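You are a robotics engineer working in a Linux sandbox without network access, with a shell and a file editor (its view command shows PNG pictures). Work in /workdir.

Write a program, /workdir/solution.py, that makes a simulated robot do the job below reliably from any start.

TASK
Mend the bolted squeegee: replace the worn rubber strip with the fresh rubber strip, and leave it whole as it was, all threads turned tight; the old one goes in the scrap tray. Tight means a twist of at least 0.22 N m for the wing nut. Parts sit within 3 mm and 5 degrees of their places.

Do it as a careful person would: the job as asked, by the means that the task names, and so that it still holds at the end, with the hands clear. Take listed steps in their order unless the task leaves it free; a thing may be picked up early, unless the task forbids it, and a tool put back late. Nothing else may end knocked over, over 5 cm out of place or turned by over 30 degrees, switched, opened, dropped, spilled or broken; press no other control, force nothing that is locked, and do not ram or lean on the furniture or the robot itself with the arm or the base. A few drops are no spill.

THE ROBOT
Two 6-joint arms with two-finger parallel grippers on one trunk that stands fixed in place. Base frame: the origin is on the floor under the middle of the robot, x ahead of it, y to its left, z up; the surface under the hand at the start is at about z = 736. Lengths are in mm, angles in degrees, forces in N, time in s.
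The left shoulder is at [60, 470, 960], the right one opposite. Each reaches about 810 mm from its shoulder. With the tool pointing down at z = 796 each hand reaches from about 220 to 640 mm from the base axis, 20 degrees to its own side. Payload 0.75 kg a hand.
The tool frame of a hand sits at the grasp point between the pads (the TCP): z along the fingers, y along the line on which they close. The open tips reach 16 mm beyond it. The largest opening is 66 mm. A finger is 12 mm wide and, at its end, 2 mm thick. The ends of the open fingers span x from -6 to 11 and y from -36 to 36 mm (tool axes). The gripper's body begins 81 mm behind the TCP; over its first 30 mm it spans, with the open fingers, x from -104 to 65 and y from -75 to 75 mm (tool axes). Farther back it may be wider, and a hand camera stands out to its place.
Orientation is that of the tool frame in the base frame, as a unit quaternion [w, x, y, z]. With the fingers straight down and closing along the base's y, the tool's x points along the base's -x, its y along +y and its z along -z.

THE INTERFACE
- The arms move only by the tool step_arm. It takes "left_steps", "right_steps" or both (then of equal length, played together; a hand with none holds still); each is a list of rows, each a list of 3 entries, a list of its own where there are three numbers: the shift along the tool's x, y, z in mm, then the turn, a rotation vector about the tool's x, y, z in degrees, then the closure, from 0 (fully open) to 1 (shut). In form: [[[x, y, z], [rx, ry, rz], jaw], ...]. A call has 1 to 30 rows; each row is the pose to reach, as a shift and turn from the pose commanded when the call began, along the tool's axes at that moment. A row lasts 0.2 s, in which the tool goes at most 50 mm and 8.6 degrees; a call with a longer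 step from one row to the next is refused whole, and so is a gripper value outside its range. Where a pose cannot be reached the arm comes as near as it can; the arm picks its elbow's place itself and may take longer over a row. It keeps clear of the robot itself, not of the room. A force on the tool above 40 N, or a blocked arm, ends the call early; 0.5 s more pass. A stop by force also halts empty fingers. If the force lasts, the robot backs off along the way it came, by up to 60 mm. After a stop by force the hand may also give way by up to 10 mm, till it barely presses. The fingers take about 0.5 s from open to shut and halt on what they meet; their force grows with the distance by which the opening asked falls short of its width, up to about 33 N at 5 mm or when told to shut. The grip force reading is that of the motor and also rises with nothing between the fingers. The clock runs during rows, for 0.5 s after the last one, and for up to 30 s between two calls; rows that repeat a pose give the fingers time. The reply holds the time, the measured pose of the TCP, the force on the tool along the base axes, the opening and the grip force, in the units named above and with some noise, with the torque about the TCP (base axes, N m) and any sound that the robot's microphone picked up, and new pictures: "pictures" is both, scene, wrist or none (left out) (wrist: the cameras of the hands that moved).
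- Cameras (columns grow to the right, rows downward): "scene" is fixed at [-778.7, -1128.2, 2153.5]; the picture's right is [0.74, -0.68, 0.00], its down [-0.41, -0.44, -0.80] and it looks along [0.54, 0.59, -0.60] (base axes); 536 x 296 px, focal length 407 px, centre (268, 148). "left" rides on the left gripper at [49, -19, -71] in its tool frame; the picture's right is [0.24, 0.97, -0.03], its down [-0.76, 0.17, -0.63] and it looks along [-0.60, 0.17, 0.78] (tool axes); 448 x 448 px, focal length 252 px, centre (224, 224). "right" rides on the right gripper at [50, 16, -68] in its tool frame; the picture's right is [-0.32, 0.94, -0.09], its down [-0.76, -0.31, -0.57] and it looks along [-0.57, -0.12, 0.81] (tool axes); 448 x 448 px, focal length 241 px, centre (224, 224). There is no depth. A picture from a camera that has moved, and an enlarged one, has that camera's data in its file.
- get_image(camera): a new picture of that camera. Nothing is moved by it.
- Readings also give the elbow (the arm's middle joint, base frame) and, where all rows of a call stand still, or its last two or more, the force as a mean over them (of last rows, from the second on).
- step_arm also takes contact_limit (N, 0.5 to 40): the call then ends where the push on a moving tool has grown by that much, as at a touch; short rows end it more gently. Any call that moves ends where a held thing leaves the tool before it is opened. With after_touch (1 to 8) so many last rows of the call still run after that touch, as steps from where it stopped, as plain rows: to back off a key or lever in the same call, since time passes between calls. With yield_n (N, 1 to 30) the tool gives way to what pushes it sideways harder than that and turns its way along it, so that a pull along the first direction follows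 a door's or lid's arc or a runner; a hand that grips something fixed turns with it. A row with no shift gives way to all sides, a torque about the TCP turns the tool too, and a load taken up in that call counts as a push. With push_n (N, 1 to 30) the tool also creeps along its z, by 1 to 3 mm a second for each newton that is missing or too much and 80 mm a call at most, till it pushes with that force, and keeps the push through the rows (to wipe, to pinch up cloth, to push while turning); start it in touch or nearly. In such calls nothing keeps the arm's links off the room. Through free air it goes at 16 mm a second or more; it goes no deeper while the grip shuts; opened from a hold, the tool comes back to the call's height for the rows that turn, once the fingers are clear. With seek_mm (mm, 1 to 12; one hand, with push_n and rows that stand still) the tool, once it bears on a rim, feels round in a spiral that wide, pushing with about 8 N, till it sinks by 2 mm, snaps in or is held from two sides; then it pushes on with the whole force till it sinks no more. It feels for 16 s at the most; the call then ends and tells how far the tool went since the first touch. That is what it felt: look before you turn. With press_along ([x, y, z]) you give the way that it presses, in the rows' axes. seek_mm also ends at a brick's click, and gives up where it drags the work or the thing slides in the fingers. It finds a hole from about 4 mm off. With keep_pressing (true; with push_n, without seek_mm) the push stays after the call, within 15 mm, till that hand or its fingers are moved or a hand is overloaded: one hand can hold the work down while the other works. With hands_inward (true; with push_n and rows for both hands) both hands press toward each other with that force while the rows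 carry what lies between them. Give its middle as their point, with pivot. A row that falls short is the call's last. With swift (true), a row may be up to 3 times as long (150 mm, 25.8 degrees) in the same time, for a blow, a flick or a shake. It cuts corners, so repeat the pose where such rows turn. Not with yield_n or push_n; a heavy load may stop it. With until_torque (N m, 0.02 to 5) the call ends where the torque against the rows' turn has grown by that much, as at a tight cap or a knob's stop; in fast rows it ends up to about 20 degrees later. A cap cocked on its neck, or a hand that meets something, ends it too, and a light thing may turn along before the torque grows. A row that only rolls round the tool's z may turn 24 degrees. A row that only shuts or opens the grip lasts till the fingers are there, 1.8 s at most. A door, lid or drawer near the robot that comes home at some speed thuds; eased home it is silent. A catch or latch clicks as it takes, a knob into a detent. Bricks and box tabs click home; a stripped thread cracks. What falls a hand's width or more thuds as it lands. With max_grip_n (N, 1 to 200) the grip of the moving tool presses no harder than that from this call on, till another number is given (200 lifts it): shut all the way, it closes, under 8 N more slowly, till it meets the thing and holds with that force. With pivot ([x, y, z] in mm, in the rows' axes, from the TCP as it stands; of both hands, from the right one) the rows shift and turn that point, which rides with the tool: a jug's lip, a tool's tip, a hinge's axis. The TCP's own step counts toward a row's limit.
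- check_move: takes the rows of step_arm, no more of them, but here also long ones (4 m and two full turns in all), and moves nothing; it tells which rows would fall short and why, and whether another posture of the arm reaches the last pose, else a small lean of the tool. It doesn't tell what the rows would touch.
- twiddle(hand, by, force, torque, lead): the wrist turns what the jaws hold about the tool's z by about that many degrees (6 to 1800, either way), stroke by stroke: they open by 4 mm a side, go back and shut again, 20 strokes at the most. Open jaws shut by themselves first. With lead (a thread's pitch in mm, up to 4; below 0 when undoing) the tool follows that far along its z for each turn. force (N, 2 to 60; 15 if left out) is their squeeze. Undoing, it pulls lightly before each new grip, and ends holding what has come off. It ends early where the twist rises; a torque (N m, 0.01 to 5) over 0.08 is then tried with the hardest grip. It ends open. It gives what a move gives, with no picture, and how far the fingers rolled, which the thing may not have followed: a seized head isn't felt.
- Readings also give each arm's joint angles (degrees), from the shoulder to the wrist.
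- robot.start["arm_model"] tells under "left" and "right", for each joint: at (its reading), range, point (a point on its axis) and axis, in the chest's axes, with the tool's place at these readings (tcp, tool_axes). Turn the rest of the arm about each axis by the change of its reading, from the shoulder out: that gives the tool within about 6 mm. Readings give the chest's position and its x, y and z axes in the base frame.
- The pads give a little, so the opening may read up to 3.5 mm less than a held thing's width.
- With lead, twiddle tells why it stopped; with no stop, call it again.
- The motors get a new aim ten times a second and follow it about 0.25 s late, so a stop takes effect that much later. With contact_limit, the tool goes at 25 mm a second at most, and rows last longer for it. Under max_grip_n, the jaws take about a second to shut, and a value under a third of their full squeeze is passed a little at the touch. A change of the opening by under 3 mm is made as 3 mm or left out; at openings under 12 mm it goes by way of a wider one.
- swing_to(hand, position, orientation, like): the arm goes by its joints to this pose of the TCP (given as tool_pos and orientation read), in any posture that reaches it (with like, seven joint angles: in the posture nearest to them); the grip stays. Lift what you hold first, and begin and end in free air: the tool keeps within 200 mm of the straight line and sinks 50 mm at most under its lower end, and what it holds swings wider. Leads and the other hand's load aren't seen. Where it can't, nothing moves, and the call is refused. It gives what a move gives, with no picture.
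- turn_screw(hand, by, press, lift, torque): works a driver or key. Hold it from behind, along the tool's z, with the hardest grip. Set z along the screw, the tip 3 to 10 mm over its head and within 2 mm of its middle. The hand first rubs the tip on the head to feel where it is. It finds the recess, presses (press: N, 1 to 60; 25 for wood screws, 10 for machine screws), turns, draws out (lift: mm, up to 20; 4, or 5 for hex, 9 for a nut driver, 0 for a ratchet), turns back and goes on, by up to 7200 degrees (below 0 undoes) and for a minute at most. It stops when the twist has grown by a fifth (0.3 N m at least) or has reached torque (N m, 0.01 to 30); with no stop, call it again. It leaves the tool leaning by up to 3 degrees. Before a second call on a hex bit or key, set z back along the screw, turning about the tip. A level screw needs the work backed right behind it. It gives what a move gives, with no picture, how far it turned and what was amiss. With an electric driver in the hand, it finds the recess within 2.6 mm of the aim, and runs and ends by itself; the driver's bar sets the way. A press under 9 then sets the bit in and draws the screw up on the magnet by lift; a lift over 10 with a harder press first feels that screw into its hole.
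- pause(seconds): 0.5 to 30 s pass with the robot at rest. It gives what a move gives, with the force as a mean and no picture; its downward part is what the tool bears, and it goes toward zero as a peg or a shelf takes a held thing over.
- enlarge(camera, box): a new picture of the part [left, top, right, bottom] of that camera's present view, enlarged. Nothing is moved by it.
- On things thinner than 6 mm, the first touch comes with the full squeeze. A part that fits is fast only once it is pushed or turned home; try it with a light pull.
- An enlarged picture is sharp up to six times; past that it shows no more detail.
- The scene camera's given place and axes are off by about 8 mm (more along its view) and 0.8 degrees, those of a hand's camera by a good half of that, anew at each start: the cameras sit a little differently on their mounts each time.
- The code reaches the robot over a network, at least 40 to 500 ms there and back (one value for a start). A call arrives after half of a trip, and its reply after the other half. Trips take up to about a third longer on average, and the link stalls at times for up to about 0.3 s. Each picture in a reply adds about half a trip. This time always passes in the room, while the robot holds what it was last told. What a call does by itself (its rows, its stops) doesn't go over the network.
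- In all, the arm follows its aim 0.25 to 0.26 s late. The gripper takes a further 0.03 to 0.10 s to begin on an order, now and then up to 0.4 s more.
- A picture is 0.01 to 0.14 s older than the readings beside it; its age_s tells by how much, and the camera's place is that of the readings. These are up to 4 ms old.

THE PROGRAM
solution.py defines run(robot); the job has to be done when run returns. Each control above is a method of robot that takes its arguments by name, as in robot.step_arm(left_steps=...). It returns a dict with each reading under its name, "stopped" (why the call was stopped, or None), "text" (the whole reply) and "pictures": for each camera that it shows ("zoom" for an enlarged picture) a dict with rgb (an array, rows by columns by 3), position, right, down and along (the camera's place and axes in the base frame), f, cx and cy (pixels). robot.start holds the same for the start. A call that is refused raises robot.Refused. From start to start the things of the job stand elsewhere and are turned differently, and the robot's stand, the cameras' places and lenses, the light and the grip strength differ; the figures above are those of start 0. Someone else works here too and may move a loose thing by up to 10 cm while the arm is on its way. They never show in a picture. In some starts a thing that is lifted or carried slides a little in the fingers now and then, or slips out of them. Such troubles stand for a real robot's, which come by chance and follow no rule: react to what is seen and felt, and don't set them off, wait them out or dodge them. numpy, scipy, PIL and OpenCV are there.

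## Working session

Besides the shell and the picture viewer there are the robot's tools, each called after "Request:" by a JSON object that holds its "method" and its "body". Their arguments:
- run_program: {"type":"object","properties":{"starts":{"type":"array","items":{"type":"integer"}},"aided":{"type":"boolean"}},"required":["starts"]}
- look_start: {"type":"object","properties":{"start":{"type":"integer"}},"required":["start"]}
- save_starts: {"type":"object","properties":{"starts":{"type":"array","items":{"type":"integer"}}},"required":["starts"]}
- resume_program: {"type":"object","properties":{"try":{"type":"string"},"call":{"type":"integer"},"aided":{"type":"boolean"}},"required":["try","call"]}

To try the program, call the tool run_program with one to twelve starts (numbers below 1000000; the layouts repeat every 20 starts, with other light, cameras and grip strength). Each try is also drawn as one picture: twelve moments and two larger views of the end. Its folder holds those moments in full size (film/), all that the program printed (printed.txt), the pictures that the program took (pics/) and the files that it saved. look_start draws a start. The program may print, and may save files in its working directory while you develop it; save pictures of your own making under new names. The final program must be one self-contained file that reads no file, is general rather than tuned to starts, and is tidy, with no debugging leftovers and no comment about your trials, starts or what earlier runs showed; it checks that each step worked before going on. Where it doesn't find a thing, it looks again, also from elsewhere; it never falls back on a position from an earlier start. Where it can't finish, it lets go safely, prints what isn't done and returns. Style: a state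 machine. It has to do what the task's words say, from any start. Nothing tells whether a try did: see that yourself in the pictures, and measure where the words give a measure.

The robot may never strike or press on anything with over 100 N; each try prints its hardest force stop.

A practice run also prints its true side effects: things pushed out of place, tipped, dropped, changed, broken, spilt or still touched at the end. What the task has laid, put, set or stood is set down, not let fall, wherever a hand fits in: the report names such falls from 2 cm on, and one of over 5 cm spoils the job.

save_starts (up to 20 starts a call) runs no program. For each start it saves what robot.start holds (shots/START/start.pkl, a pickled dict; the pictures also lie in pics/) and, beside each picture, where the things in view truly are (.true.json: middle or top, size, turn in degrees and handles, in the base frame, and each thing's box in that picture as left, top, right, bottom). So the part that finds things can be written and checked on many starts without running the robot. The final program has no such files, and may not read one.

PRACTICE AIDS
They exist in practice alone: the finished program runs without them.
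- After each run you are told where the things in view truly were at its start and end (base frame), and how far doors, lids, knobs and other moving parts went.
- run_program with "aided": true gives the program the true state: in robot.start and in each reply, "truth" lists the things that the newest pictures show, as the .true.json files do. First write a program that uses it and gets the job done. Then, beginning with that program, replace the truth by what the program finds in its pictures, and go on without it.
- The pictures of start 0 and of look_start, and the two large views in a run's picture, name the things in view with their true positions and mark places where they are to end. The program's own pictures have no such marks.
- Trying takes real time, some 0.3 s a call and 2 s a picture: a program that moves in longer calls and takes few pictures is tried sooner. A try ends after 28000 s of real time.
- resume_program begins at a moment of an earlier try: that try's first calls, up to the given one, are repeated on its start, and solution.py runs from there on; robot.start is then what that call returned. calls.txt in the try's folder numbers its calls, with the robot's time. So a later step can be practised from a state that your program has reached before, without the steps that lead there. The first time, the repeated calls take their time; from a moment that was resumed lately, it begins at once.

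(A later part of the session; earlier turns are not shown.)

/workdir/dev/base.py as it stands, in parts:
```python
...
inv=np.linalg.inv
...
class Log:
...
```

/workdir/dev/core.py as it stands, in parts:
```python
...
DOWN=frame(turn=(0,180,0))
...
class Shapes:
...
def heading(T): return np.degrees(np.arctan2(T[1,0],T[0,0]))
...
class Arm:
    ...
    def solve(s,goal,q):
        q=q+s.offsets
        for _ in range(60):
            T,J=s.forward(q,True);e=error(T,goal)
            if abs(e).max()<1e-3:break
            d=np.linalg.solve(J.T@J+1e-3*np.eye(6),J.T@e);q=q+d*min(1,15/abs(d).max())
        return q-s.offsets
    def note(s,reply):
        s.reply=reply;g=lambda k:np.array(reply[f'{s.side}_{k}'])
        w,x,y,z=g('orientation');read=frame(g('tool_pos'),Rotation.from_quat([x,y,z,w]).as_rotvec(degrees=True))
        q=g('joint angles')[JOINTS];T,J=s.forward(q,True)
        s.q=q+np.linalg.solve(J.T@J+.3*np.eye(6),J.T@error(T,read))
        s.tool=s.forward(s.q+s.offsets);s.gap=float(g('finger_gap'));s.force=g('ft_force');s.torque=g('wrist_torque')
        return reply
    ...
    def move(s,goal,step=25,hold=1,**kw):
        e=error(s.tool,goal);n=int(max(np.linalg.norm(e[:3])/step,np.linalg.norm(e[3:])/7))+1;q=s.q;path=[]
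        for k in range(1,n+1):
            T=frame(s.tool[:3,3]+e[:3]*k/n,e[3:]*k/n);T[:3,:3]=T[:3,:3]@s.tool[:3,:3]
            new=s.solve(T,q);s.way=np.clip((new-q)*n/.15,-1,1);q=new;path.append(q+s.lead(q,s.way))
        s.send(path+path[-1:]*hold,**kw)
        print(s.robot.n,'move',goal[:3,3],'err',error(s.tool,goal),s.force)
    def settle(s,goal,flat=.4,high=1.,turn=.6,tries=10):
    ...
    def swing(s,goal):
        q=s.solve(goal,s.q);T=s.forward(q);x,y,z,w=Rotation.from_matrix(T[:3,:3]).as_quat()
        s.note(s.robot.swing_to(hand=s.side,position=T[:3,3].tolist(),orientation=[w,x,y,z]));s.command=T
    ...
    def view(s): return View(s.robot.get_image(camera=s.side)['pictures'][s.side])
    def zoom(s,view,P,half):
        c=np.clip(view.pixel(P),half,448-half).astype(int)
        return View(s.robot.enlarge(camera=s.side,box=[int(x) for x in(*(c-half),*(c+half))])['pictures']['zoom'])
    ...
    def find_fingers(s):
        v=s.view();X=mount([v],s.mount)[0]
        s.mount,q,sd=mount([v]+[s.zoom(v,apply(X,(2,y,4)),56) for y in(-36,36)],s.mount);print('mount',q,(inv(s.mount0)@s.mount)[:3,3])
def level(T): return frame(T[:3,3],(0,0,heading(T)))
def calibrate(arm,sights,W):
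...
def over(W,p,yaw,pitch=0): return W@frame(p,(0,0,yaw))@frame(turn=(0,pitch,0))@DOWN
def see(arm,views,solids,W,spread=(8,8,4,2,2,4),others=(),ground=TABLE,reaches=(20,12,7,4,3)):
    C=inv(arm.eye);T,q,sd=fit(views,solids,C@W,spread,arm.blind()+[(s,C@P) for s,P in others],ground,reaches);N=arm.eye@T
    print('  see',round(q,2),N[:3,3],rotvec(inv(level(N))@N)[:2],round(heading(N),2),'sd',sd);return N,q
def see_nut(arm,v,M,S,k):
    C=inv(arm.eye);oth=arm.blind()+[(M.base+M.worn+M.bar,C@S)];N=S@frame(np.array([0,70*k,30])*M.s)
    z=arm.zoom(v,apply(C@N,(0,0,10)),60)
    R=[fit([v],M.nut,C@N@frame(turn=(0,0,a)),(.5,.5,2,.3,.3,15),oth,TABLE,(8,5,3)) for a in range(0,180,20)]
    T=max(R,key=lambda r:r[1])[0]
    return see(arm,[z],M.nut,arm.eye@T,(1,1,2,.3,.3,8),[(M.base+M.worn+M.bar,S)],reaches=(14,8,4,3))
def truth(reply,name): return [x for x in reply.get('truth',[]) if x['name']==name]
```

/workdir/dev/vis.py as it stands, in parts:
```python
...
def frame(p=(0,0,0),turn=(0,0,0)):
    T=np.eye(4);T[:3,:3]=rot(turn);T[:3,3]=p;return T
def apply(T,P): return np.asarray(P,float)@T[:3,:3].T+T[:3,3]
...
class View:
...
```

View /workdir/pics/m.png

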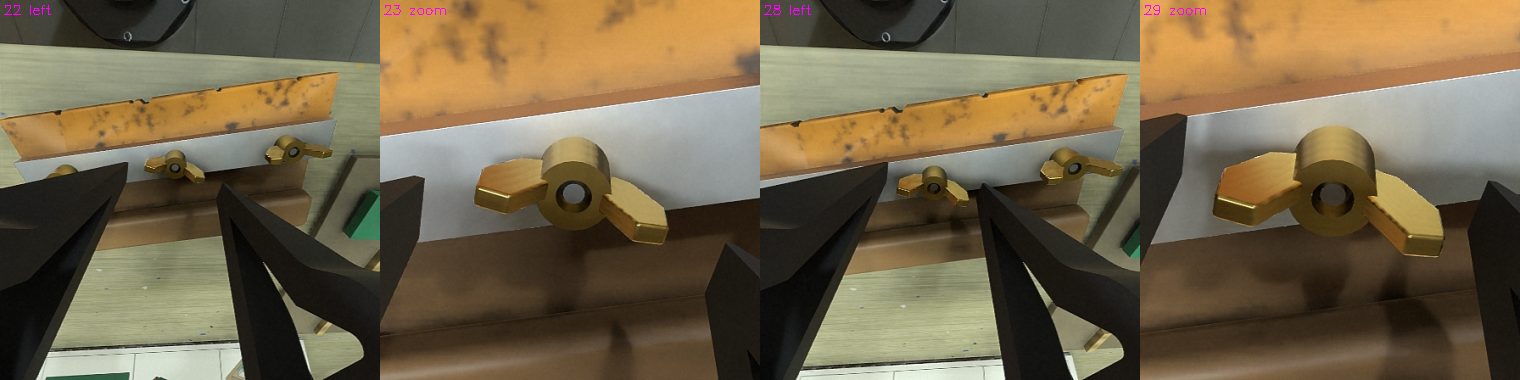

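```bash
cd /workdir && ls . dev runs && cat solution.py && cat dev/core.py
```

```text
.:
dev
mont.py
pics
runs
shots
solution.py
start0
summ.py

dev:
__pycache__
ba.py
base.py
core.py
o.pkl
o2.pkl
show.py
t1.py
t10.py
t2.py
t3.py
t4.py
t5.py
t6.py
t7.py
t8.py
t9.py
vis.py

runs:
002_start2
003_start2
003_start5
004_start0
004_start2
004_start3
004_start5
004_start6
004_start7
005_start0
006_start0
007_start4
008_start4
import sys; sys.path.insert(0,'/workdir/dev')
from base import Log
from core import *
import pickle
def run(robot):
    sys.stdout=open('out.txt','w',buffering=1)
    robot=Log(robot)
    b=truth(robot.start,'clamp bar')[0];S=frame(np.array(b['centre'])-[0,0,25],(0,0,b['yaw']+90));M=Shapes(1)
    L=Arm(robot,'left');R=Arm(robot,'right');R.swing(frame([250,-450,1000])@DOWN)
    L.swing(over(S,(10,0,150),0,10));L.find_fingers();sights=[]
    for p,yaw,pitch in(((10,0,150),0,10),((0,-60,95),0,0),((0,-30,95),-70,0),((0,60,95),-70,0),((0,60,95),20,0),((0,0,90),0,0)):
        L.move(over(S,p,yaw,pitch));v=L.view();N,q=see(L,[v],M.base+M.worn+M.bar+M.nutroom,S,reaches=(30,20,12,7,4,3));sights.append((L.q,inv(L.eye)@N));S=level(N)
    s,S=calibrate(L,sights,S);M=Shapes(s);print('true s',b['size'][0]/200)
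    S,q=see(L,[v],M.base+M.worn+M.bar+M.nutroom,S);N,q=see_nut(L,v,M,S,0);print(truth(robot.start,'wing nut'))
    N=level(N);G=[over(N,(0,0,10*s+16),y)@frame([-2.5,0,0]) for y in(90,-90)]
    G=min(G,key=lambda g:abs(L.solve(g,L.q)[5]+40))
    L.opening=46;L.move(frame([0,0,25])@G);L.settle(frame([0,0,20])@G,1,2,1)
    v=L.view();z=L.zoom(v,apply(inv(L.eye)@N,(0,0,10)),70);S,q=see(L,[v],M.base+M.worn+M.bar+M.nutroom,S)
    N2,q=see(L,[z],M.nut,N,(2,2,.5,.3,.3,4),[(M.base+M.worn+M.bar,S)]);G=level(N2)@inv(N)@G;N=level(N2)
    L.move(G,step=6);L.settle(G)
    v=L.view();z=L.zoom(v,apply(inv(L.eye)@N,(0,0,10)),70);see(L,[z],M.nut,N,(2,2,.5,.3,.3,4),[(M.base+M.worn+M.bar,S)])
    pickle.dump((robot.n,L.offsets,L.mount,L.command,s,S,N),open('state.pkl','wb'))
    L.grip(0);v=L.view();z=L.zoom(v,apply(inv(L.eye)@N,(0,0,10)),70);see(L,[z],M.nut,N,(2,2,.5,.3,.3,4),[(M.base+M.worn+M.bar,S)])
    for by in(-90,-360,-360):
        print(L.q);o=L.note(robot.twiddle(hand='left',by=by,lead=-1.0));print(o['text'][:700]);print(L.tool[:3,3])
        o=robot.get_image(camera='left');print([(x['centre'],x['yaw']) for x in truth(o,'wing nut')+truth(o,'clamp bar')])
from vis import *
from scipy.optimize import least_squares
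np.set_printoptions(precision=2,suppress=True,linewidth=200)
JOINTS=[0,1,3,4,5,6]
DOWN=frame(turn=(0,180,0))
def scaled(S,s): return [Solid(x.points*s,x.stuff,x.traced) for x in S]
def moved(S,T,**k): return [Solid(apply(T,x.points),k.get('stuff',x.stuff),k.get('traced',x.traced)) for x in S]
def disc(y,z,r,stuff): return lathe(0,y,[(r,z),(r,z+.03)],stuff)
class Shapes:
    def __init__(m,s):
        m.s=s
        m.base=scaled([block((-16,76),(-100,100),(0,12),WOOD,2),block((44.5,76),(-100,100),(4,30),WOOD,5.5)],s)
        m.worn=scaled([block((-36,12),(-100,100),(12,21),WORN)],s)
        m.bar=scaled([block((-12,12),(-100,100),(28.95,29),STEEL)],s)
        m.nut=scaled([lathe(0,0,[(7.1,0),(7.1,12)],BRASS),disc(0,12,3.36,HOLE)]+[Solid([(sg*r,t,z) for r,z in((5.2,11.6),(11.4,20.5),(17.05,19.5),(16.5,10.9),(7,1.2)) for t in(-1.95,1.95)],BRASS) for sg in(-1,1)],s)
        m.nutroom=scaled([lathe(0,y,[(8,29),(18,40),(18,52)],BLIND,traced=False) for y in(-70,0,70)],s)
def heading(T): return np.degrees(np.arctan2(T[1,0],T[0,0]))
def error(T,goal): return np.r_[goal[:3,3]-T[:3,3],rotvec(goal[:3,:3]@T[:3,:3].T)]
class Arm:
    def __init__(s,robot,side):
        s.robot=robot;s.side=side;st=robot.start;m=st['arm_model'][side];c=np.array(st['chest position'])
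        s.home=np.array(m['at'])[JOINTS];s.points=np.array(m['point'])[JOINTS]+c;s.axes=unit(np.array(m['axis'])[JOINTS])
        s.limits=np.array(m['range'])[JOINTS];s.tip=frame(m['tcp']+c,rotvec(np.array(m['tool_axes']).T))
        s.offsets=np.zeros(6);s.way=np.ones(6);s.opening=66;s.note(st);s.command=s.forward(s.q)
        s.mount=s.mount0=inv(View(st['pictures'][side]).pose)@s.tip
    def forward(s,q,jacobian=False):
        T=np.eye(4);A=[];P=[]
        for a,p,R in zip(s.axes,s.points,rot(s.axes*(q-s.home)[:,None])):
            A.append(T[:3,:3]@a);P.append(apply(T,p));J=np.eye(4);J[:3,:3]=R;J[:3,3]=p-R@p;T=T@J
        T=T@s.tip
        return (T,np.vstack([np.radians(np.cross(A,T[:3,3]-P)).T,np.transpose(A)])) if jacobian else T
    def solve(s,goal,q):
        q=q+s.offsets
        for _ in range(60):
            T,J=s.forward(q,True);e=error(T,goal)
            if abs(e).max()<1e-3:break
            d=np.linalg.solve(J.T@J+1e-3*np.eye(6),J.T@e);q=q+d*min(1,15/abs(d).max())
        return q-s.offsets
    def note(s,reply):
        s.reply=reply;g=lambda k:np.array(reply[f'{s.side}_{k}'])
        w,x,y,z=g('orientation');read=frame(g('tool_pos'),Rotation.from_quat([x,y,z,w]).as_rotvec(degrees=True))
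        q=g('joint angles')[JOINTS];T,J=s.forward(q,True)
        s.q=q+np.linalg.solve(J.T@J+.3*np.eye(6),J.T@error(T,read))
        s.tool=s.forward(s.q+s.offsets);s.gap=float(g('finger_gap'));s.force=g('ft_force');s.torque=g('wrist_torque')
        return reply
    def lead(s,q,way):
        r=np.linalg.norm(s.forward(q)[:2,3]-s.points[0,:2])/1000-.24
        up=np.array([.12,.2-1.8*r,.15,.12,.2,.2]);down=np.array([-.12,-1.3-5.5*r,-.75,-.12,-.2,-.2])
        return (up+down)/2+way*(up-down)/2
    def send(s,path,**kw):
        poses=[];last=s.command
        for q in path:
            T=s.forward(q);D=inv(last)@T;n=int(max(np.linalg.norm(D[:3,3])/48,np.linalg.norm(rotvec(D))/8.3))+1
            poses+=[last@frame(D[:3,3]*k/n,rotvec(D)*k/n) for k in range(1,n+1)];last=T
        while poses:
            now,poses=poses[:20],poses[20:];rows=[inv(s.command)@T for T in now]
            s.note(s.robot.step_arm(**{s.side+'_steps':[[D[:3,3].tolist(),rotvec(D).tolist(),1-s.opening/66] for D in rows]},**kw));s.command=now[-1]
            if s.reply['stopped']: print('STOPPED',s.reply['stopped'])
    def move(s,goal,step=25,hold=1,**kw):
        e=error(s.tool,goal);n=int(max(np.linalg.norm(e[:3])/step,np.linalg.norm(e[3:])/7))+1;q=s.q;path=[]
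        for k in range(1,n+1):
            T=frame(s.tool[:3,3]+e[:3]*k/n,e[3:]*k/n);T[:3,:3]=T[:3,:3]@s.tool[:3,:3]
            new=s.solve(T,q);s.way=np.clip((new-q)*n/.15,-1,1);q=new;path.append(q+s.lead(q,s.way))
        s.send(path+path[-1:]*hold,**kw)
        print(s.robot.n,'move',goal[:3,3],'err',error(s.tool,goal),s.force)
    def settle(s,goal,flat=.4,high=1.,turn=.6,tries=10):
        tol=np.array([flat,flat,high,turn,turn,turn])
        for k in range(tries):
            e=error(s.tool,goal)/tol
            if max(np.hypot(e[0],e[1]),abs(e[2:]).max())<1:break
            J=s.forward(s.q+s.offsets,True)[1]/tol[:,None];best=None
            for bits in range(1,64):
                use=np.array([bits>>j&1 for j in range(6)],bool);d=np.zeros(6);d[use]=np.linalg.lstsq(J[:,use],e,rcond=None)[0]
                cost=((e-J@d)**2).sum()+((J[:,use]*.09)**2).sum()
                if best is None or cost<best[0]:best=cost,d
            d=best[1];way=np.sign(d);q=s.q+d+s.lead(s.q,way)
            s.send([q+way*.3,q-way*np.array([.12,.25,.25,.15,.2,.2])])
        print(s.robot.n,'settle',k,error(s.tool,goal))
    def swing(s,goal):
        q=s.solve(goal,s.q);T=s.forward(q);x,y,z,w=Rotation.from_matrix(T[:3,:3]).as_quat()
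        s.note(s.robot.swing_to(hand=s.side,position=T[:3,3].tolist(),orientation=[w,x,y,z]));s.command=T
    def grip(s,opening,rows=3,**kw):
        s.opening=opening;s.note(s.robot.step_arm(**{s.side+'_steps':[[[0,0,0],[0,0,0],1-opening/66]]*rows},**kw))
        print(s.robot.n,'grip',opening,s.gap,s.reply[s.side+'_finger_force'],s.tool[:3,3],s.reply['stopped'])
    def view(s): return View(s.robot.get_image(camera=s.side)['pictures'][s.side])
    def zoom(s,view,P,half):
        c=np.clip(view.pixel(P),half,448-half).astype(int)
        return View(s.robot.enlarge(camera=s.side,box=[int(x) for x in(*(c-half),*(c+half))])['pictures']['zoom'])
    @property
    def eye(s): return s.tool@inv(s.mount)
    def blind(s): return [(fingers(s.gap),s.mount)]
    def find_fingers(s):
        v=s.view();X=mount([v],s.mount)[0]
        s.mount,q,sd=mount([v]+[s.zoom(v,apply(X,(2,y,4)),56) for y in(-36,36)],s.mount);print('mount',q,(inv(s.mount0)@s.mount)[:3,3])
def level(T): return frame(T[:3,3],(0,0,heading(T)))
def calibrate(arm,sights,W):
    def res(x):
        out=[]
        for q,T in sights:
            T=T.copy();T[:3,3]*=1+x[6]/100
            out.append(error(arm.forward(q+x[:6])@inv(arm.mount)@T,W@frame(x[7:10],(0,0,x[10])))/[.5,.5,.5,.25,.35,.25])
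        return np.r_[np.ravel(out),x[:6]/[.3,.5,.7,1,1.2,3],x[6]/8]
    r=least_squares(res,np.zeros(11),loss='soft_l1');print('cal',r.x,r.fun[:-7].std())
    arm.offsets=r.x[:6];arm.note(arm.reply);return 1+r.x[6]/100,W@frame(r.x[7:10],(0,0,r.x[10]))
def over(W,p,yaw,pitch=0): return W@frame(p,(0,0,yaw))@frame(turn=(0,pitch,0))@DOWN
def see(arm,views,solids,W,spread=(8,8,4,2,2,4),others=(),ground=TABLE,reaches=(20,12,7,4,3)):
    C=inv(arm.eye);T,q,sd=fit(views,solids,C@W,spread,arm.blind()+[(s,C@P) for s,P in others],ground,reaches);N=arm.eye@T
    print('  see',round(q,2),N[:3,3],rotvec(inv(level(N))@N)[:2],round(heading(N),2),'sd',sd);return N,q
def see_nut(arm,v,M,S,k):
    C=inv(arm.eye);oth=arm.blind()+[(M.base+M.worn+M.bar,C@S)];N=S@frame(np.array([0,70*k,30])*M.s)
    z=arm.zoom(v,apply(C@N,(0,0,10)),60)
    R=[fit([v],M.nut,C@N@frame(turn=(0,0,a)),(.5,.5,2,.3,.3,15),oth,TABLE,(8,5,3)) for a in range(0,180,20)]
    T=max(R,key=lambda r:r[1])[0]
    return see(arm,[z],M.nut,arm.eye@T,(1,1,2,.3,.3,8),[(M.base+M.worn+M.bar,S)],reaches=(14,8,4,3))
def truth(reply,name): return [x for x in reply.get('truth',[]) if x['name']==name]
```

```bash
cd /workdir && cat dev/vis.py && cat dev/base.py | head -80 && cat dev/show.py && cat summ.py
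```

```text
import numpy as np, cv2
from scipy.spatial import ConvexHull
from scipy.spatial.transform import Rotation
from scipy.ndimage import gaussian_filter1d
inv=np.linalg.inv
def rot(v): return Rotation.from_rotvec(v,degrees=True).as_matrix()
def rotvec(R): return Rotation.from_matrix(R[:3,:3]).as_rotvec(degrees=True)
def frame(p=(0,0,0),turn=(0,0,0)):
    T=np.eye(4);T[:3,:3]=rot(turn);T[:3,3]=p;return T
def apply(T,P): return np.asarray(P,float)@T[:3,:3].T+T[:3,3]
def unit(v): return v/np.maximum(np.linalg.norm(v,axis=-1,keepdims=True),1e-12)

TABLE,BOARD,WOOD,WORN,FRESH,STEEL,BRASS,RED,FINGER,HOLE,BLIND,REST=range(12)
COLOURS=np.array([(215,195,160),(140,120,95),(160,108,62),(235,140,45),(60,160,100),(195,195,198),(185,140,45),(170,40,35),(35,35,35),(30,30,30),(0,0,0),(200,160,110)],float)
def tint(rgb):
    r,g,b=np.moveaxis(np.log(np.asarray(rgb,np.float32)+12),-1,0)
    return np.stack([r-g,(r+g)/2-b,.25*(r+g+b)/3*2],-1)
TINTS=tint(COLOURS)

class Solid:
    def __init__(s,points,stuff,traced=True):
        points=np.asarray(points,float);hull=ConvexHull(points)
        s.stuff=stuff;s.traced=traced;s.points=points
        s.planes=hull.equations[np.unique(hull.equations.round(4)+0.,axis=0,return_index=True)[1]]
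        ends,sides=[],[]
        for i,(corners,others) in enumerate(zip(hull.simplices,hull.neighbors)):
            for k,j in enumerate(others):
                if j>i and hull.equations[i,:3]@hull.equations[j,:3]<.99999:
                    ends.append(points[np.delete(corners,k)]);sides.append(hull.equations[[i,j]])
        s.ends=np.array(ends);s.sides=np.array(sides);s.middle=points.mean(0);s.radius=np.linalg.norm(points-s.middle,axis=1).max()
    def outline(s,eye,angle):
        facing=s.sides@np.r_[eye,1]>0
        ends=s.ends[facing[:,0]!=facing[:,1]]
        if not len(ends): return np.zeros((0,3)),np.zeros((0,3))
        along=ends[:,1]-ends[:,0]
        a,b=unit(ends[:,0]-eye),unit(ends[:,1]-eye)
        span=np.linalg.norm(a-b,axis=1)/angle;total=np.r_[0,np.cumsum(span)]
        at=np.linspace(0,total[-1],max(int(total[-1]),14),endpoint=False)+.01
        k=np.clip(np.searchsorted(total,at)-1,0,len(span)-1)
        return ends[k,0]+along[k]*((at-total[k])/span[k])[:,None],unit(along[k])
    def hit(s,eye,rays):
        out=np.full(len(rays),np.inf);to=s.middle-eye
        close=to@to-(rays@to)**2<s.radius**2
        rate=rays[close]@s.planes[:,:3].T;rate[rate==0]=1e-12
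        t=-(s.planes@np.r_[eye,1])/rate
        enter=np.where(rate<0,t,-np.inf).max(1,initial=-np.inf);leave=np.where(rate>0,t,np.inf).min(1,initial=np.inf)
        out[close]=np.where((enter<leave)&(enter>0),enter,np.inf)
        return out
def block(x,y,z,stuff,r=0,**k):
    ball=[np.zeros(3)] if not r else unit(np.array([(i,j,l) for i in range(3) for j in range(3) for l in range(3) if max(i,j,l)==2],float))
    return Solid([np.array([x[i],y[j],z[l]])+(np.array([i,j,l])*2-1)*r*(b-1) for i in(0,1) for j in(0,1) for l in(0,1) for b in ball],stuff,**k)
def lathe(x,y,rings,stuff,**k):
    a=np.linspace(0,2*np.pi,24,endpoint=False)
    return Solid([(x+r*np.cos(t),y+r*np.sin(t),z) for r,z in rings for t in a],stuff,**k)

class View:
    def __init__(s,pic):
        s.rgb=pic['rgb'].astype(np.float32);s.f=pic['f'];s.c=np.array([pic['cx'],pic['cy']])-.5
        s.tint=tint(s.rgb);s.size=np.array(s.rgb.shape[1::-1])
        s.pose=np.eye(4);s.pose[:3,:3]=Rotation.from_matrix(np.array([pic['right'],pic['down'],pic['along']]).T).as_matrix();s.pose[:3,3]=pic['position']
    def pixel(s,P): return P[...,:2]/P[...,2:]*s.f+s.c
    def ray(s,px): return unit(np.concatenate([(px-s.c)/s.f,np.ones(px.shape[:-1]+(1,))],-1))
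def cast(bodies,rays,ground):
    depth=np.full(len(rays),1e6);stuff=np.full(len(rays),ground)
    for solids,T in bodies:
        eye=inv(T)[:3,3];local=rays@T[:3,:3]
        for so in solids:
            t=so.hit(eye,local);near=t<depth;depth[near]=t[near];stuff[near]=so.stuff
    return depth,stuff
def edges(view,solids,T,others,ground,gap,spacing=4):
    eye=inv(T)[:3,3];rows=[]
    for i,so in enumerate(solids):
        if so.traced:
            P,D=so.outline(eye,spacing/view.f)
            out=unit(np.cross(P-eye,D));out*=np.sign(((P-so.middle)*out).sum(1))[:,None]
            rows.append(np.c_[P,out,np.full(len(P),so.stuff),np.full(len(P),i)])
    rows=np.vstack(rows);C=apply(T,rows[:,:3]);px=view.pixel(C)
    ok=(C[:,2]>15)&(px>3).all(1)&(px<view.size-4).all(1)
    rows,C,px=rows[ok],C[ok],px[ok]
    n=unit((rows[:,3:6]@T[:3,:3].T)[:,:2]);N=len(px)
    depth,stuff=cast([(solids,T)]+others,view.ray(np.vstack([px-.3*n,px+1.0*n,px+gap*n,px-gap*n])),ground)
    stuff=stuff.reshape(4,N);own=rows[:,6].astype(int)
    ok=(stuff[0]==own)&(depth[:N]>np.linalg.norm(C,axis=1)-4)&(stuff[1]!=own)&(stuff!=BLIND).all(0)
    return rows[ok,:3],px[ok],n[ok],own[ok],stuff[1][ok],rows[ok,7].astype(int)
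def profiles(image,px,n,reach):
    k=np.arange(-reach,reach+1);t=n[:,::-1]*[1,-1];out=0
    for side in(-1.3,0,1.3):
        at=(px[:,None]+n[:,None]*k[None,:,None]+t[:,None]*side).astype(np.float32)
        out=out+cv2.remap(image,at[...,0],at[...,1],cv2.INTER_LINEAR,borderMode=cv2.BORDER_REPLICATE)
    return out/3
def match(view,px,n,inner,outer,reach):
    blur=max(.8,reach/5);pad=int(2*blur)+2;k=np.arange(-reach-pad,reach+pad+1)
    want=TINTS[outer]-TINTS[inner];want[inner==HOLE]=(0,0,.3);want[outer==HOLE]=(0,0,-.3)
    size=np.linalg.norm(want,axis=1)
    slope=gaussian_filter1d(profiles(view.tint,px,n,reach+pad),blur,axis=1,order=1)*2.5*np.hypot(blur,.8)
    score=(slope*unit(want)[:,None]).sum(2)
    score=np.maximum(score,0)**2/(np.linalg.norm(slope,axis=2)+1e-6)/size[:,None]
    best=np.argmax(np.sqrt(score)*np.exp(-.5*(k/reach)**2)*(abs(k)<=reach),axis=1);i=np.arange(len(px))
    weight=np.clip(score[i,best]/.3,0,1)*(abs(k[best])<reach)
    if reach<=4:
        score=np.linalg.norm(gaussian_filter1d(profiles(view.rgb,px,n,reach+pad),.8,axis=1,order=1),axis=2)
        best=np.argmax(score*(abs(k-k[best][:,None])<=1),axis=1).clip(1,len(k)-2)
    best=best.clip(1,len(k)-2)
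    a,b,c=score[i,best-1],score[i,best],score[i,best+1]
    return k[best]+np.clip((a-c)/np.minimum(2*(a-2*b+c),-1e-9),-.7,.7),weight
def nudge(T,d):
    return T@frame(d[:3],d[3:])
def fit(views,solids,T,spread,others=(),ground=TABLE,reaches=(16,10,6,4,3),detail=False):
    prior=T;W=np.diag(1/np.array(spread,float)**2)
    for reach in reaches:
        found=[]
        for v in views:
            P,px,n,inner,outer,ids=edges(v,solids,T,list(others),ground,min(reach,6))
            if len(P):
                off,w=match(v,px,n,inner,outer,reach);found.append((v,P,px+n*off[:,None],n,w,ids))
        if not found: return T,0,None
        for tol in np.geomspace(reach*.6,max(.6,reach/6),5):
            D=inv(prior)@T;H=W.copy();g=-W@np.r_[D[:3,3],rotvec(D)];good=[]
            for v,P,seen,n,w,ids in found:
                C=apply(T,P);e=((seen-v.pixel(C))*n).sum(1)
                G=np.c_[n,-(n*C[:,:2]).sum(1)/C[:,2]]*(v.f/C[:,2:])@T[:3,:3]
                J=np.c_[G,np.radians(np.cross(P,G))];u=w/(1+(e/tol)**2)**2/tol/4
                H+=J.T@(J*u[:,None]);g+=J.T@(u*e);good.append((w>.3)&(abs(e)<1.2))
            T=nudge(T,np.linalg.solve(H,g))
    return T,np.concatenate(good).mean(),(found if detail else np.sqrt(np.diag(inv(H))))
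def draw(view,bodies,ground=TABLE,k=2,col=(255,0,255)):
    im=cv2.resize(view.rgb.astype(np.uint8),None,fx=k,fy=k,interpolation=cv2.INTER_CUBIC)
    for i,(so,T) in enumerate(bodies):
        if not any(s.traced for s in so): continue
        P,px,n,a,b,ids=edges(view,so,T,bodies[:i]+bodies[i+1:],ground,3)
        for p in px: cv2.circle(im,tuple(np.round(((p+.5)*k-.5)*8).astype(int)),8,col,-1,cv2.LINE_AA,3)
    return im
def fingers(gap,traced=False):
    S=[]
    for side in(-1,1):
        S.append(Solid([(x,side*(gap/2+y),z) for z,xs,ys in((16,(-.35,9.6),(-.5,1.1)),(-30,(-16.85,18.5),(4.1,21.8))) for x in xs for y in ys],FINGER if traced else BLIND,traced))
        S.append(Solid([(x,side*(gap/2+y),z) for z,xs,ys in((-28,(-18,23),(2,26)),(-65,(-32,27),(3,40))) for x in xs for y in ys],BLIND,False))
    return S
def mount(views,T):
    F=fingers(66,True)
    R=[fit(views[:1],F,T@frame([x,y,0]),[3,3,3,.3,.3,.3],reaches=(25,14,8,4,3)) for x in(-6,0,6) for y in(-5,5)]
    B=max(R,key=lambda r:r[1])[0];B[:3,:3]=T[:3,:3]
    return fit(views,F,B,[3,3,3,.3,.3,.3],reaches=(12,6,4,3))
import numpy as np, pickle, os, time
from scipy.spatial.transform import Rotation as Rot
np.set_printoptions(precision=2,suppress=True,linewidth=200)
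def q2R(q): return Rot.from_quat([q[1],q[2],q[3],q[0]]).as_matrix()
def R2q(R):
    x,y,z,w=Rot.from_matrix(R).as_quat(); return [float(w),float(x),float(y),float(z)]
def rv2R(v): return Rot.from_rotvec(v,degrees=True).as_matrix()
def R2rv(R): return Rot.from_matrix(R).as_rotvec(degrees=True)
def mk(R=np.eye(3),p=(0,0,0)):
    T=np.eye(4);T[:3,:3]=R;T[:3,3]=p;return T
inv=np.linalg.inv
DOWN=np.diag([-1.,1,-1])
def pose(p,yaw,pitch=0):
    return mk(rv2R([0,0,yaw])@rv2R([0,pitch,0])@DOWN,p)
IDX=[0,1,3,4,5,6]
class Kin:
    def __init__(s,start,h):
        m=start['arm_model'][h]; c=np.array(start['chest position'])
        s.q0=np.array(m['at'])[IDX]; s.pt=np.array(m['point'])[IDX]+c; a=np.array(m['axis'])[IDX]; s.ax=a/np.linalg.norm(a,axis=1)[:,None]
        s.rng=np.array(m['range'])[IDX]
        s.T0=mk(Rot.from_matrix(np.array(m['tool_axes']).T).as_matrix(),np.array(m['tcp'])+c)
    def fk(s,q,jac=False):
        T=np.eye(4);A=[];P=[]
        for a,p,d in zip(s.ax,s.pt,q-s.q0):
            A.append(T[:3,:3]@a);P.append(T[:3,:3]@p+T[:3,3])
            R=rv2R(a*d);T=T@mk(R,p-R@p)
        T=T@s.T0
        if not jac: return T
        A=np.array(A);P=np.array(P)
        return T,np.vstack([np.cross(A,T[:3,3]-P).T*np.pi/180,A.T])
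    def ik(s,T,q):
        q=np.array(q,float)
        for i in range(50):
            F,J=s.fk(q,True); e=np.r_[T[:3,3]-F[:3,3],R2rv(T[:3,:3]@F[:3,:3].T)]
            if np.abs(e).max()<1e-3: break
            d=np.linalg.solve(J.T@J+1e-4*np.eye(6),J.T@e); q+=d*min(1,20/np.abs(d).max())
        return q
class Log:
    def __init__(s,robot): s.r=robot;s.start=robot.start;s.Refused=robot.Refused;s.f=open('log.pkl','wb');pickle.dump(('start',{},robot.start,{}),s.f);s.n=0;s.tag={}
    def __getattr__(s,n):
        def f(**kw):
            t=time.time();o=getattr(s.r,n)(**kw);s.n+=1;s.tag['real']=time.time()-t;pickle.dump((n,kw,o,dict(s.tag)),s.f);s.f.flush();return o
        return f
def load(d):
    L=[]
    with open(d+'/log.pkl','rb') as f:
        while True:
            try:L.append(pickle.load(f))
            except Exception:break
    return L
class Arm:
    def __init__(s,robot,h):
        s.r=robot;s.h=h;s.last=robot.start;s.kin=Kin(robot.start,h)
        s.cmd=s.T;s.jaw=0
    @property
    def T(s): return mk(q2R(s.last[s.h+'_orientation']),s.last[s.h+'_tool_pos'])
    @property
    def q(s): return s.kin.ik(s.T,np.array(s.last[s.h+'_joint angles'])[IDX])
    def swing(s,T):
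        s.r.tag['cmd']=T
        s.last=s.r.swing_to(hand=s.h,position=[float(x) for x in T[:3,3]],orientation=R2q(T[:3,:3]));s.cmd=T;s.show()
    def show(s):
        o=s.last;print(s.r.n,o['t'],'cmd',s.cmd[:3,3],'err',s.T[:3,3]-s.cmd[:3,3],R2rv(s.T[:3,:3]@s.cmd[:3,:3].T),'dq',s.kin.ik(s.cmd,s.q)-s.q,o[s.h+'_ft_force'],o[s.h+'_finger_gap'],o['stopped'])
    def rows(s,Ts,**kw):
        rows=[]
        for T in Ts:
            D=inv(s.cmd)@T;rows.append([[float(x) for x in D[:3,3]],[float(x) for x in R2rv(D[:3,:3])],s.jaw])
        s.r.tag['cmd']=Ts[-1]
        s.last=s.r.step_arm(**{s.h+'_steps':rows},**kw);s.cmd=Ts[-1];s.show();return s.last
    def go(s,T,step=30,hold=0,**kw):
        D=inv(s.cmd)@T;d=D[:3,3];rv=R2rv(D[:3,:3])
        n=int(max(1,np.ceil(np.linalg.norm(d)/step),np.ceil(np.linalg.norm(rv)/8)))
        return s.rows([s.cmd@mk(rv2R(rv*k/n),d*k/n) for k in range(1,n+1)]+[T]*hold,**kw)
import sys; sys.path.insert(0,'/workdir/dev')
from base import *
import cv2,glob
def rundir(n,s): return glob.glob(f'/workdir/runs/{int(n):03d}_start{s}*')[0]
def pics(d):
    return [(i,c,p,l) for i,l in enumerate(load(d)) for c,p in l[2].get('pictures',{}).items()]
def mont(ims,cols=4,sz=400,labels=None,out='/workdir/pics/m.png'):
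    rows=(len(ims)+cols-1)//cols;W=np.zeros((rows*sz,cols*sz,3),np.uint8)
    for i,im in enumerate(ims):
        k=sz/max(im.shape[:2]);im=cv2.resize(np.ascontiguousarray(im),None,fx=k,fy=k,interpolation=cv2.INTER_AREA if k<1 else cv2.INTER_CUBIC)[:sz,:sz]
        if im.ndim==2: im=np.dstack([im]*3)
        im=np.ascontiguousarray(im)
        if labels: cv2.putText(im,str(labels[i]),(3,14),0,.45,(255,0,255),1)
        W[i//cols*sz:i//cols*sz+im.shape[0],i%cols*sz:i%cols*sz+im.shape[1]]=im
    cv2.imwrite(out,W[...,::-1])
if __name__=='__main__':
    P=pics(rundir(sys.argv[1],sys.argv[2]))
    if len(sys.argv)==3: print([(i,c[0]) for i,c,p,l in P])
    else:
        ids=[]
        for a in sys.argv[5:]:
            ids+=list(range(int(a.split('-')[0]),int(a.split('-')[-1])+1))
        S=[x for x in P if x[0] in ids]
        mont([x[2]['rgb'] for x in S],int(sys.argv[3]),int(sys.argv[4]),[f'{x[0]} {x[1]}' for x in S])
import json,pickle,sys
for s in map(int,sys.argv[1:]):
    t=json.load(open(f'shots/{s}/pics/000_scene.true.json'))['things']
    d=pickle.load(open(f'shots/{s}/start.pkl','rb'))
    print('==',s,d['left_tool_pos'],d['right_tool_pos'],d['chest position'],d['pictures']['scene']['position'],d['pictures']['scene']['f'])
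    for x in t:
        if x['name'] in('scrap',): continue
        print('   ',x['name'],x.get('centre'),x['size'],x['yaw'],x.get('tilt'),x.get('foot_top_z'))
```

View /workdir/runs/008_start4/film.png

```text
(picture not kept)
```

```bash
cd /workdir && cat runs/008_start4/out.txt | cut -c1-900 | tail -50; python3 summ.py 4; cat runs/008_start4/calls.txt | cut -c1-150 | tail -15
```

```text
right_elbow: [-40.1, -480.1, 1248.9]
chest positio
[346.61 137.93 789.24]
[([346.0, 207.0, 778.0], -84.0), ([354.0, 141.0, 779.0], 163.0), ([361.0, 75.0, 778.0], -84.0), ([353.0, 141.0, 764.0], -84.0)]
[ 49.16  32.35  97.58  -2.22  49.5  116.86]
t: 70.0
left_tool_pos: [355.1, 140.5, 787.7]
left_orientation: [-0.006, 0.885, -0.466, 0.009]
left_ft_force: [-2.4, 4.4, 2.7]
left_mean force: [-2.6, 3.89, 2.63]
left_wrist_torque: [0.17, 0.25, 0.03]
left_finger_gap: 11.9
left_finger_force: 33.6
left_joint angles: [48.6, 32.4, 0.0, 98.0, -1.3, 48.8, 173.9]
left_elbow: [198.9, 312.0, 1182.1]
right_tool_pos: [250.2, -450.2, 996.4]
right_orientation: [-0.009, 0.0, 1.0, -0.001]
right_ft_force: [10.5, 2.5, 5.0]
right_mean force: [10.61, 2.32, 4.56]
right_wrist_torque: [-0.11, 0.36, -0.04]
right_finger_gap: 66.0
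right_finger_force: 0.2
right_joint angles: [5.9, -30.4, 0.0, 130.5, 0.0, 81.0, 5.8]
right_elbow: [-40.1, -480.1, 1248.9]
chest position:
[347.48 139.64 787.52]
[([360.0, 139.0, 778.0], 149.0), ([366.0, 74.0, 778.0], -85.0), ([360.0, 139.0, 764.0], -85.0)]
[ 48.61  32.36  97.98  -1.32  48.87 173.89]
t: 103.5
left_tool_pos: [358.2, 144.6, 787.6]
left_orientation: [0.003, 0.893, -0.449, 0.005]
left_ft_force: [-0.2, 1.3, 0.9]
left_mean force: [-0.42, 0.63, 0.34]
left_wrist_torque: [-0.13, -0.14, -0.2]
left_finger_gap: 11.9
left_finger_force: 33.2
left_joint angles: [47.5, 32.3, 0.0, 98.0, 0.2, 48.9, 173.9]
left_elbow: [202.0, 315.0, 1182.0]
right_tool_pos: [250.1, -450.2, 996.3]
right_orientation: [-0.009, 0.0, 1.0, -0.001]
right_ft_force: [10.2, 2.7, 4.4]
right_mean force: [10.47, 2.17, 4.39]
right_wrist_torque: [-0.14, 0.27, 0.03]
right_finger_gap: 66.0
right_finger_force: 0.1
right_joint angles: [5.9, -30.4, 0.0, 130.5, 0.0, 81.0, 5.8]
right_elbow: [-40.1, -480.1, 1248.9]
chest position
[350.66 143.49 787.55]
[([364.0, 142.0, 778.0], 149.0), ([369.0, 76.0, 778.0], -85.0), ([363.0, 142.0, 764.0], -85.0)]
== 4 [455.6, 306.9, 1013.5] [346.2, -72.1, 995.9] [-0.0, -0.1, 960.1] [  -7.1 1099.6 1538.9] 406.6
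    bolted squeegee [380.0, 146.0, 760.0] [189.0, 87.0, 38.0] -84.0 0 [741.0, 778.0]
    fresh rubber strip [417.0, 387.0, 762.0] [189.0, 45.0, 9.0] -93.0 0 [756.0, 767.0]
    clamp bar [352.0, 143.0, 764.0] [189.0, 23.0, 8.0] -84.0 0 [760.0, 768.0]
    wing nut [352.0, 143.0, 778.0] [32.0, 13.0, 20.0] 74.0 0 [768.0, 788.0]
    wing nut [359.0, 77.0, 778.0] [32.0, 13.0, 20.0] -84.0 0 [768.0, 788.0]
    worn rubber strip [341.0, 142.0, 756.0] [189.0, 45.0, 9.0] -84.0 0 [752.0, 760.0]
    squeegee parts board [516.0, 381.0, 750.0] [227.0, 293.0, 19.0] -93.0 0 [741.0, 760.0]
    scrap tray [459.0, -194.0, 755.0] [233.0, 93.0, 29.0] -106.0 0 [741.0, 770.0]
    leaflet [781.0, 123.0, 873.0] [420.0, 193.0, 265.0] -93.0 0 [741.0, 1006.0]
24 24.3 s step_arm
25 25.4 s step_arm
26 26.4 s step_arm
27 27.6 s step_arm
28 27.7 s get_image
29 27.9 s enlarge
30 29.4 s step_arm
31 29.5 s get_image
32 29.7 s enlarge
33 36.8 s twiddle
34 36.9 s get_image
35 70.0 s twiddle
36 70.2 s get_image
37 103.5 s twiddle
38 103.6 s get_image
```

```bash
cd /workdir && cat >> dev/core.py <<'EOF'
def roll(s,steps,**kw):
    """steps: (angle reached, opening, rows at least)"""
    rows=[];a=0
    for to,opening,least in steps:
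        n=max(least,int(np.ceil(abs(to-a)/23.5)))
        rows+=[[[0,0,0],[0,0,float(x)],1-opening/66] for x in np.linspace(a,to,n+1)[1:]];a=to;s.opening=opening
    s.note(s.robot.step_arm(**{s.side+'_steps':rows},**kw));s.command=s.command@frame(turn=(0,0,a))
    print(s.robot.n,'roll',steps,'q5',round(s.q[5],1),'gap',s.gap,s.tool[:3,3],s.force,s.torque,s.reply['stopped'],[v for k,v in s.reply.items() if 'sound' in k])
Arm.roll=roll
def tell(robot,side='left',names=('wing nut','clamp bar')):
    o=robot.get_image(camera=side);print('   TRUE',[(x['name'][:5],x['centre'],x['yaw'],x.get('tilt')) for n in names for x in truth(o,n)]);return View(o['pictures'][side])
EOF
cat > solution.py <<'EOF'
import sys; sys.path.insert(0,'/workdir/dev')
from base import Log
from core import *
import pickle
def run(robot):
    sys.stdout=open('out.txt','w',buffering=1)
    robot=Log(robot)
    b=truth(robot.start,'clamp bar')[0];S=frame(np.array(b['centre'])-[0,0,25],(0,0,b['yaw']+90));M=Shapes(1)
    L=Arm(robot,'left');R=Arm(robot,'right');R.swing(frame([250,-450,1000])@DOWN)
    L.swing(over(S,(10,0,150),0,10));L.find_fingers();sights=[]
    for p,yaw,pitch in(((10,0,150),0,10),((0,-60,95),0,0),((0,-30,95),-70,0),((0,60,95),-70,0),((0,60,95),20,0),((0,70,90),0,0)):
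        L.move(over(S,p,yaw,pitch));v=L.view();N,q=see(L,[v],M.base+M.worn+M.bar+M.nutroom,S,reaches=(30,20,12,7,4,3));sights.append((L.q,inv(L.eye)@N));S=level(N)
    s,S=calibrate(L,sights,S);M=Shapes(s);print('true s',b['size'][0]/200)
    S,q=see(L,[v],M.base+M.worn+M.bar+M.nutroom,S);N,q=see_nut(L,v,M,S,1);print(truth(robot.start,'wing nut'))
    N=level(N);G=[over(N,(0,0,4*s+16),y) for y in(90,-90)]
    G=min(G,key=lambda g:abs(L.solve(g,L.q)[5]+90))
    L.opening=46;L.move(frame([0,0,30])@G);L.settle(frame([0,0,25])@G,1,2,1)
    v=L.view();z=L.zoom(v,apply(inv(L.eye)@N,(0,0,10)),70);S,q=see(L,[v],M.base+M.worn+M.bar+M.nutroom,S)
    N2,q=see(L,[z],M.nut,N,(2,2,.5,.3,.3,4),[(M.base+M.worn+M.bar,S)]);G=level(N2)@inv(N)@G;N=level(N2)
    L.move(G,step=6);L.settle(G);print(L.q,L.axes[5],L.tip[:3,2])
    sg=-1
    for k in range(22):
        v=tell(robot);z=L.zoom(v,apply(inv(L.eye)@N,(0,0,10)),70);S,q=see(L,[v],M.base+M.worn+M.bar+M.nutroom,S)
        N,q=see(L,[z],M.nut,N,(2,2,2,.3,.3,4),[(M.base+M.worn+M.bar,S)]);print('NUT',k,(inv(S)@N)[:3,3],heading(inv(S)@N),'in tool',(inv(L.tool)@N)[:3,3])
        pickle.dump((robot.n,L.offsets,L.mount,L.command,s,S,N),open(f'state{robot.n}.pkl','wb'))
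        if q<.4:break
        L.roll([(0,0,3),(sg*179.9,0,1)])
        L.roll([(0,46,2),(-sg*179.9,46,1)])
EOF
```

```text
(no output)
```

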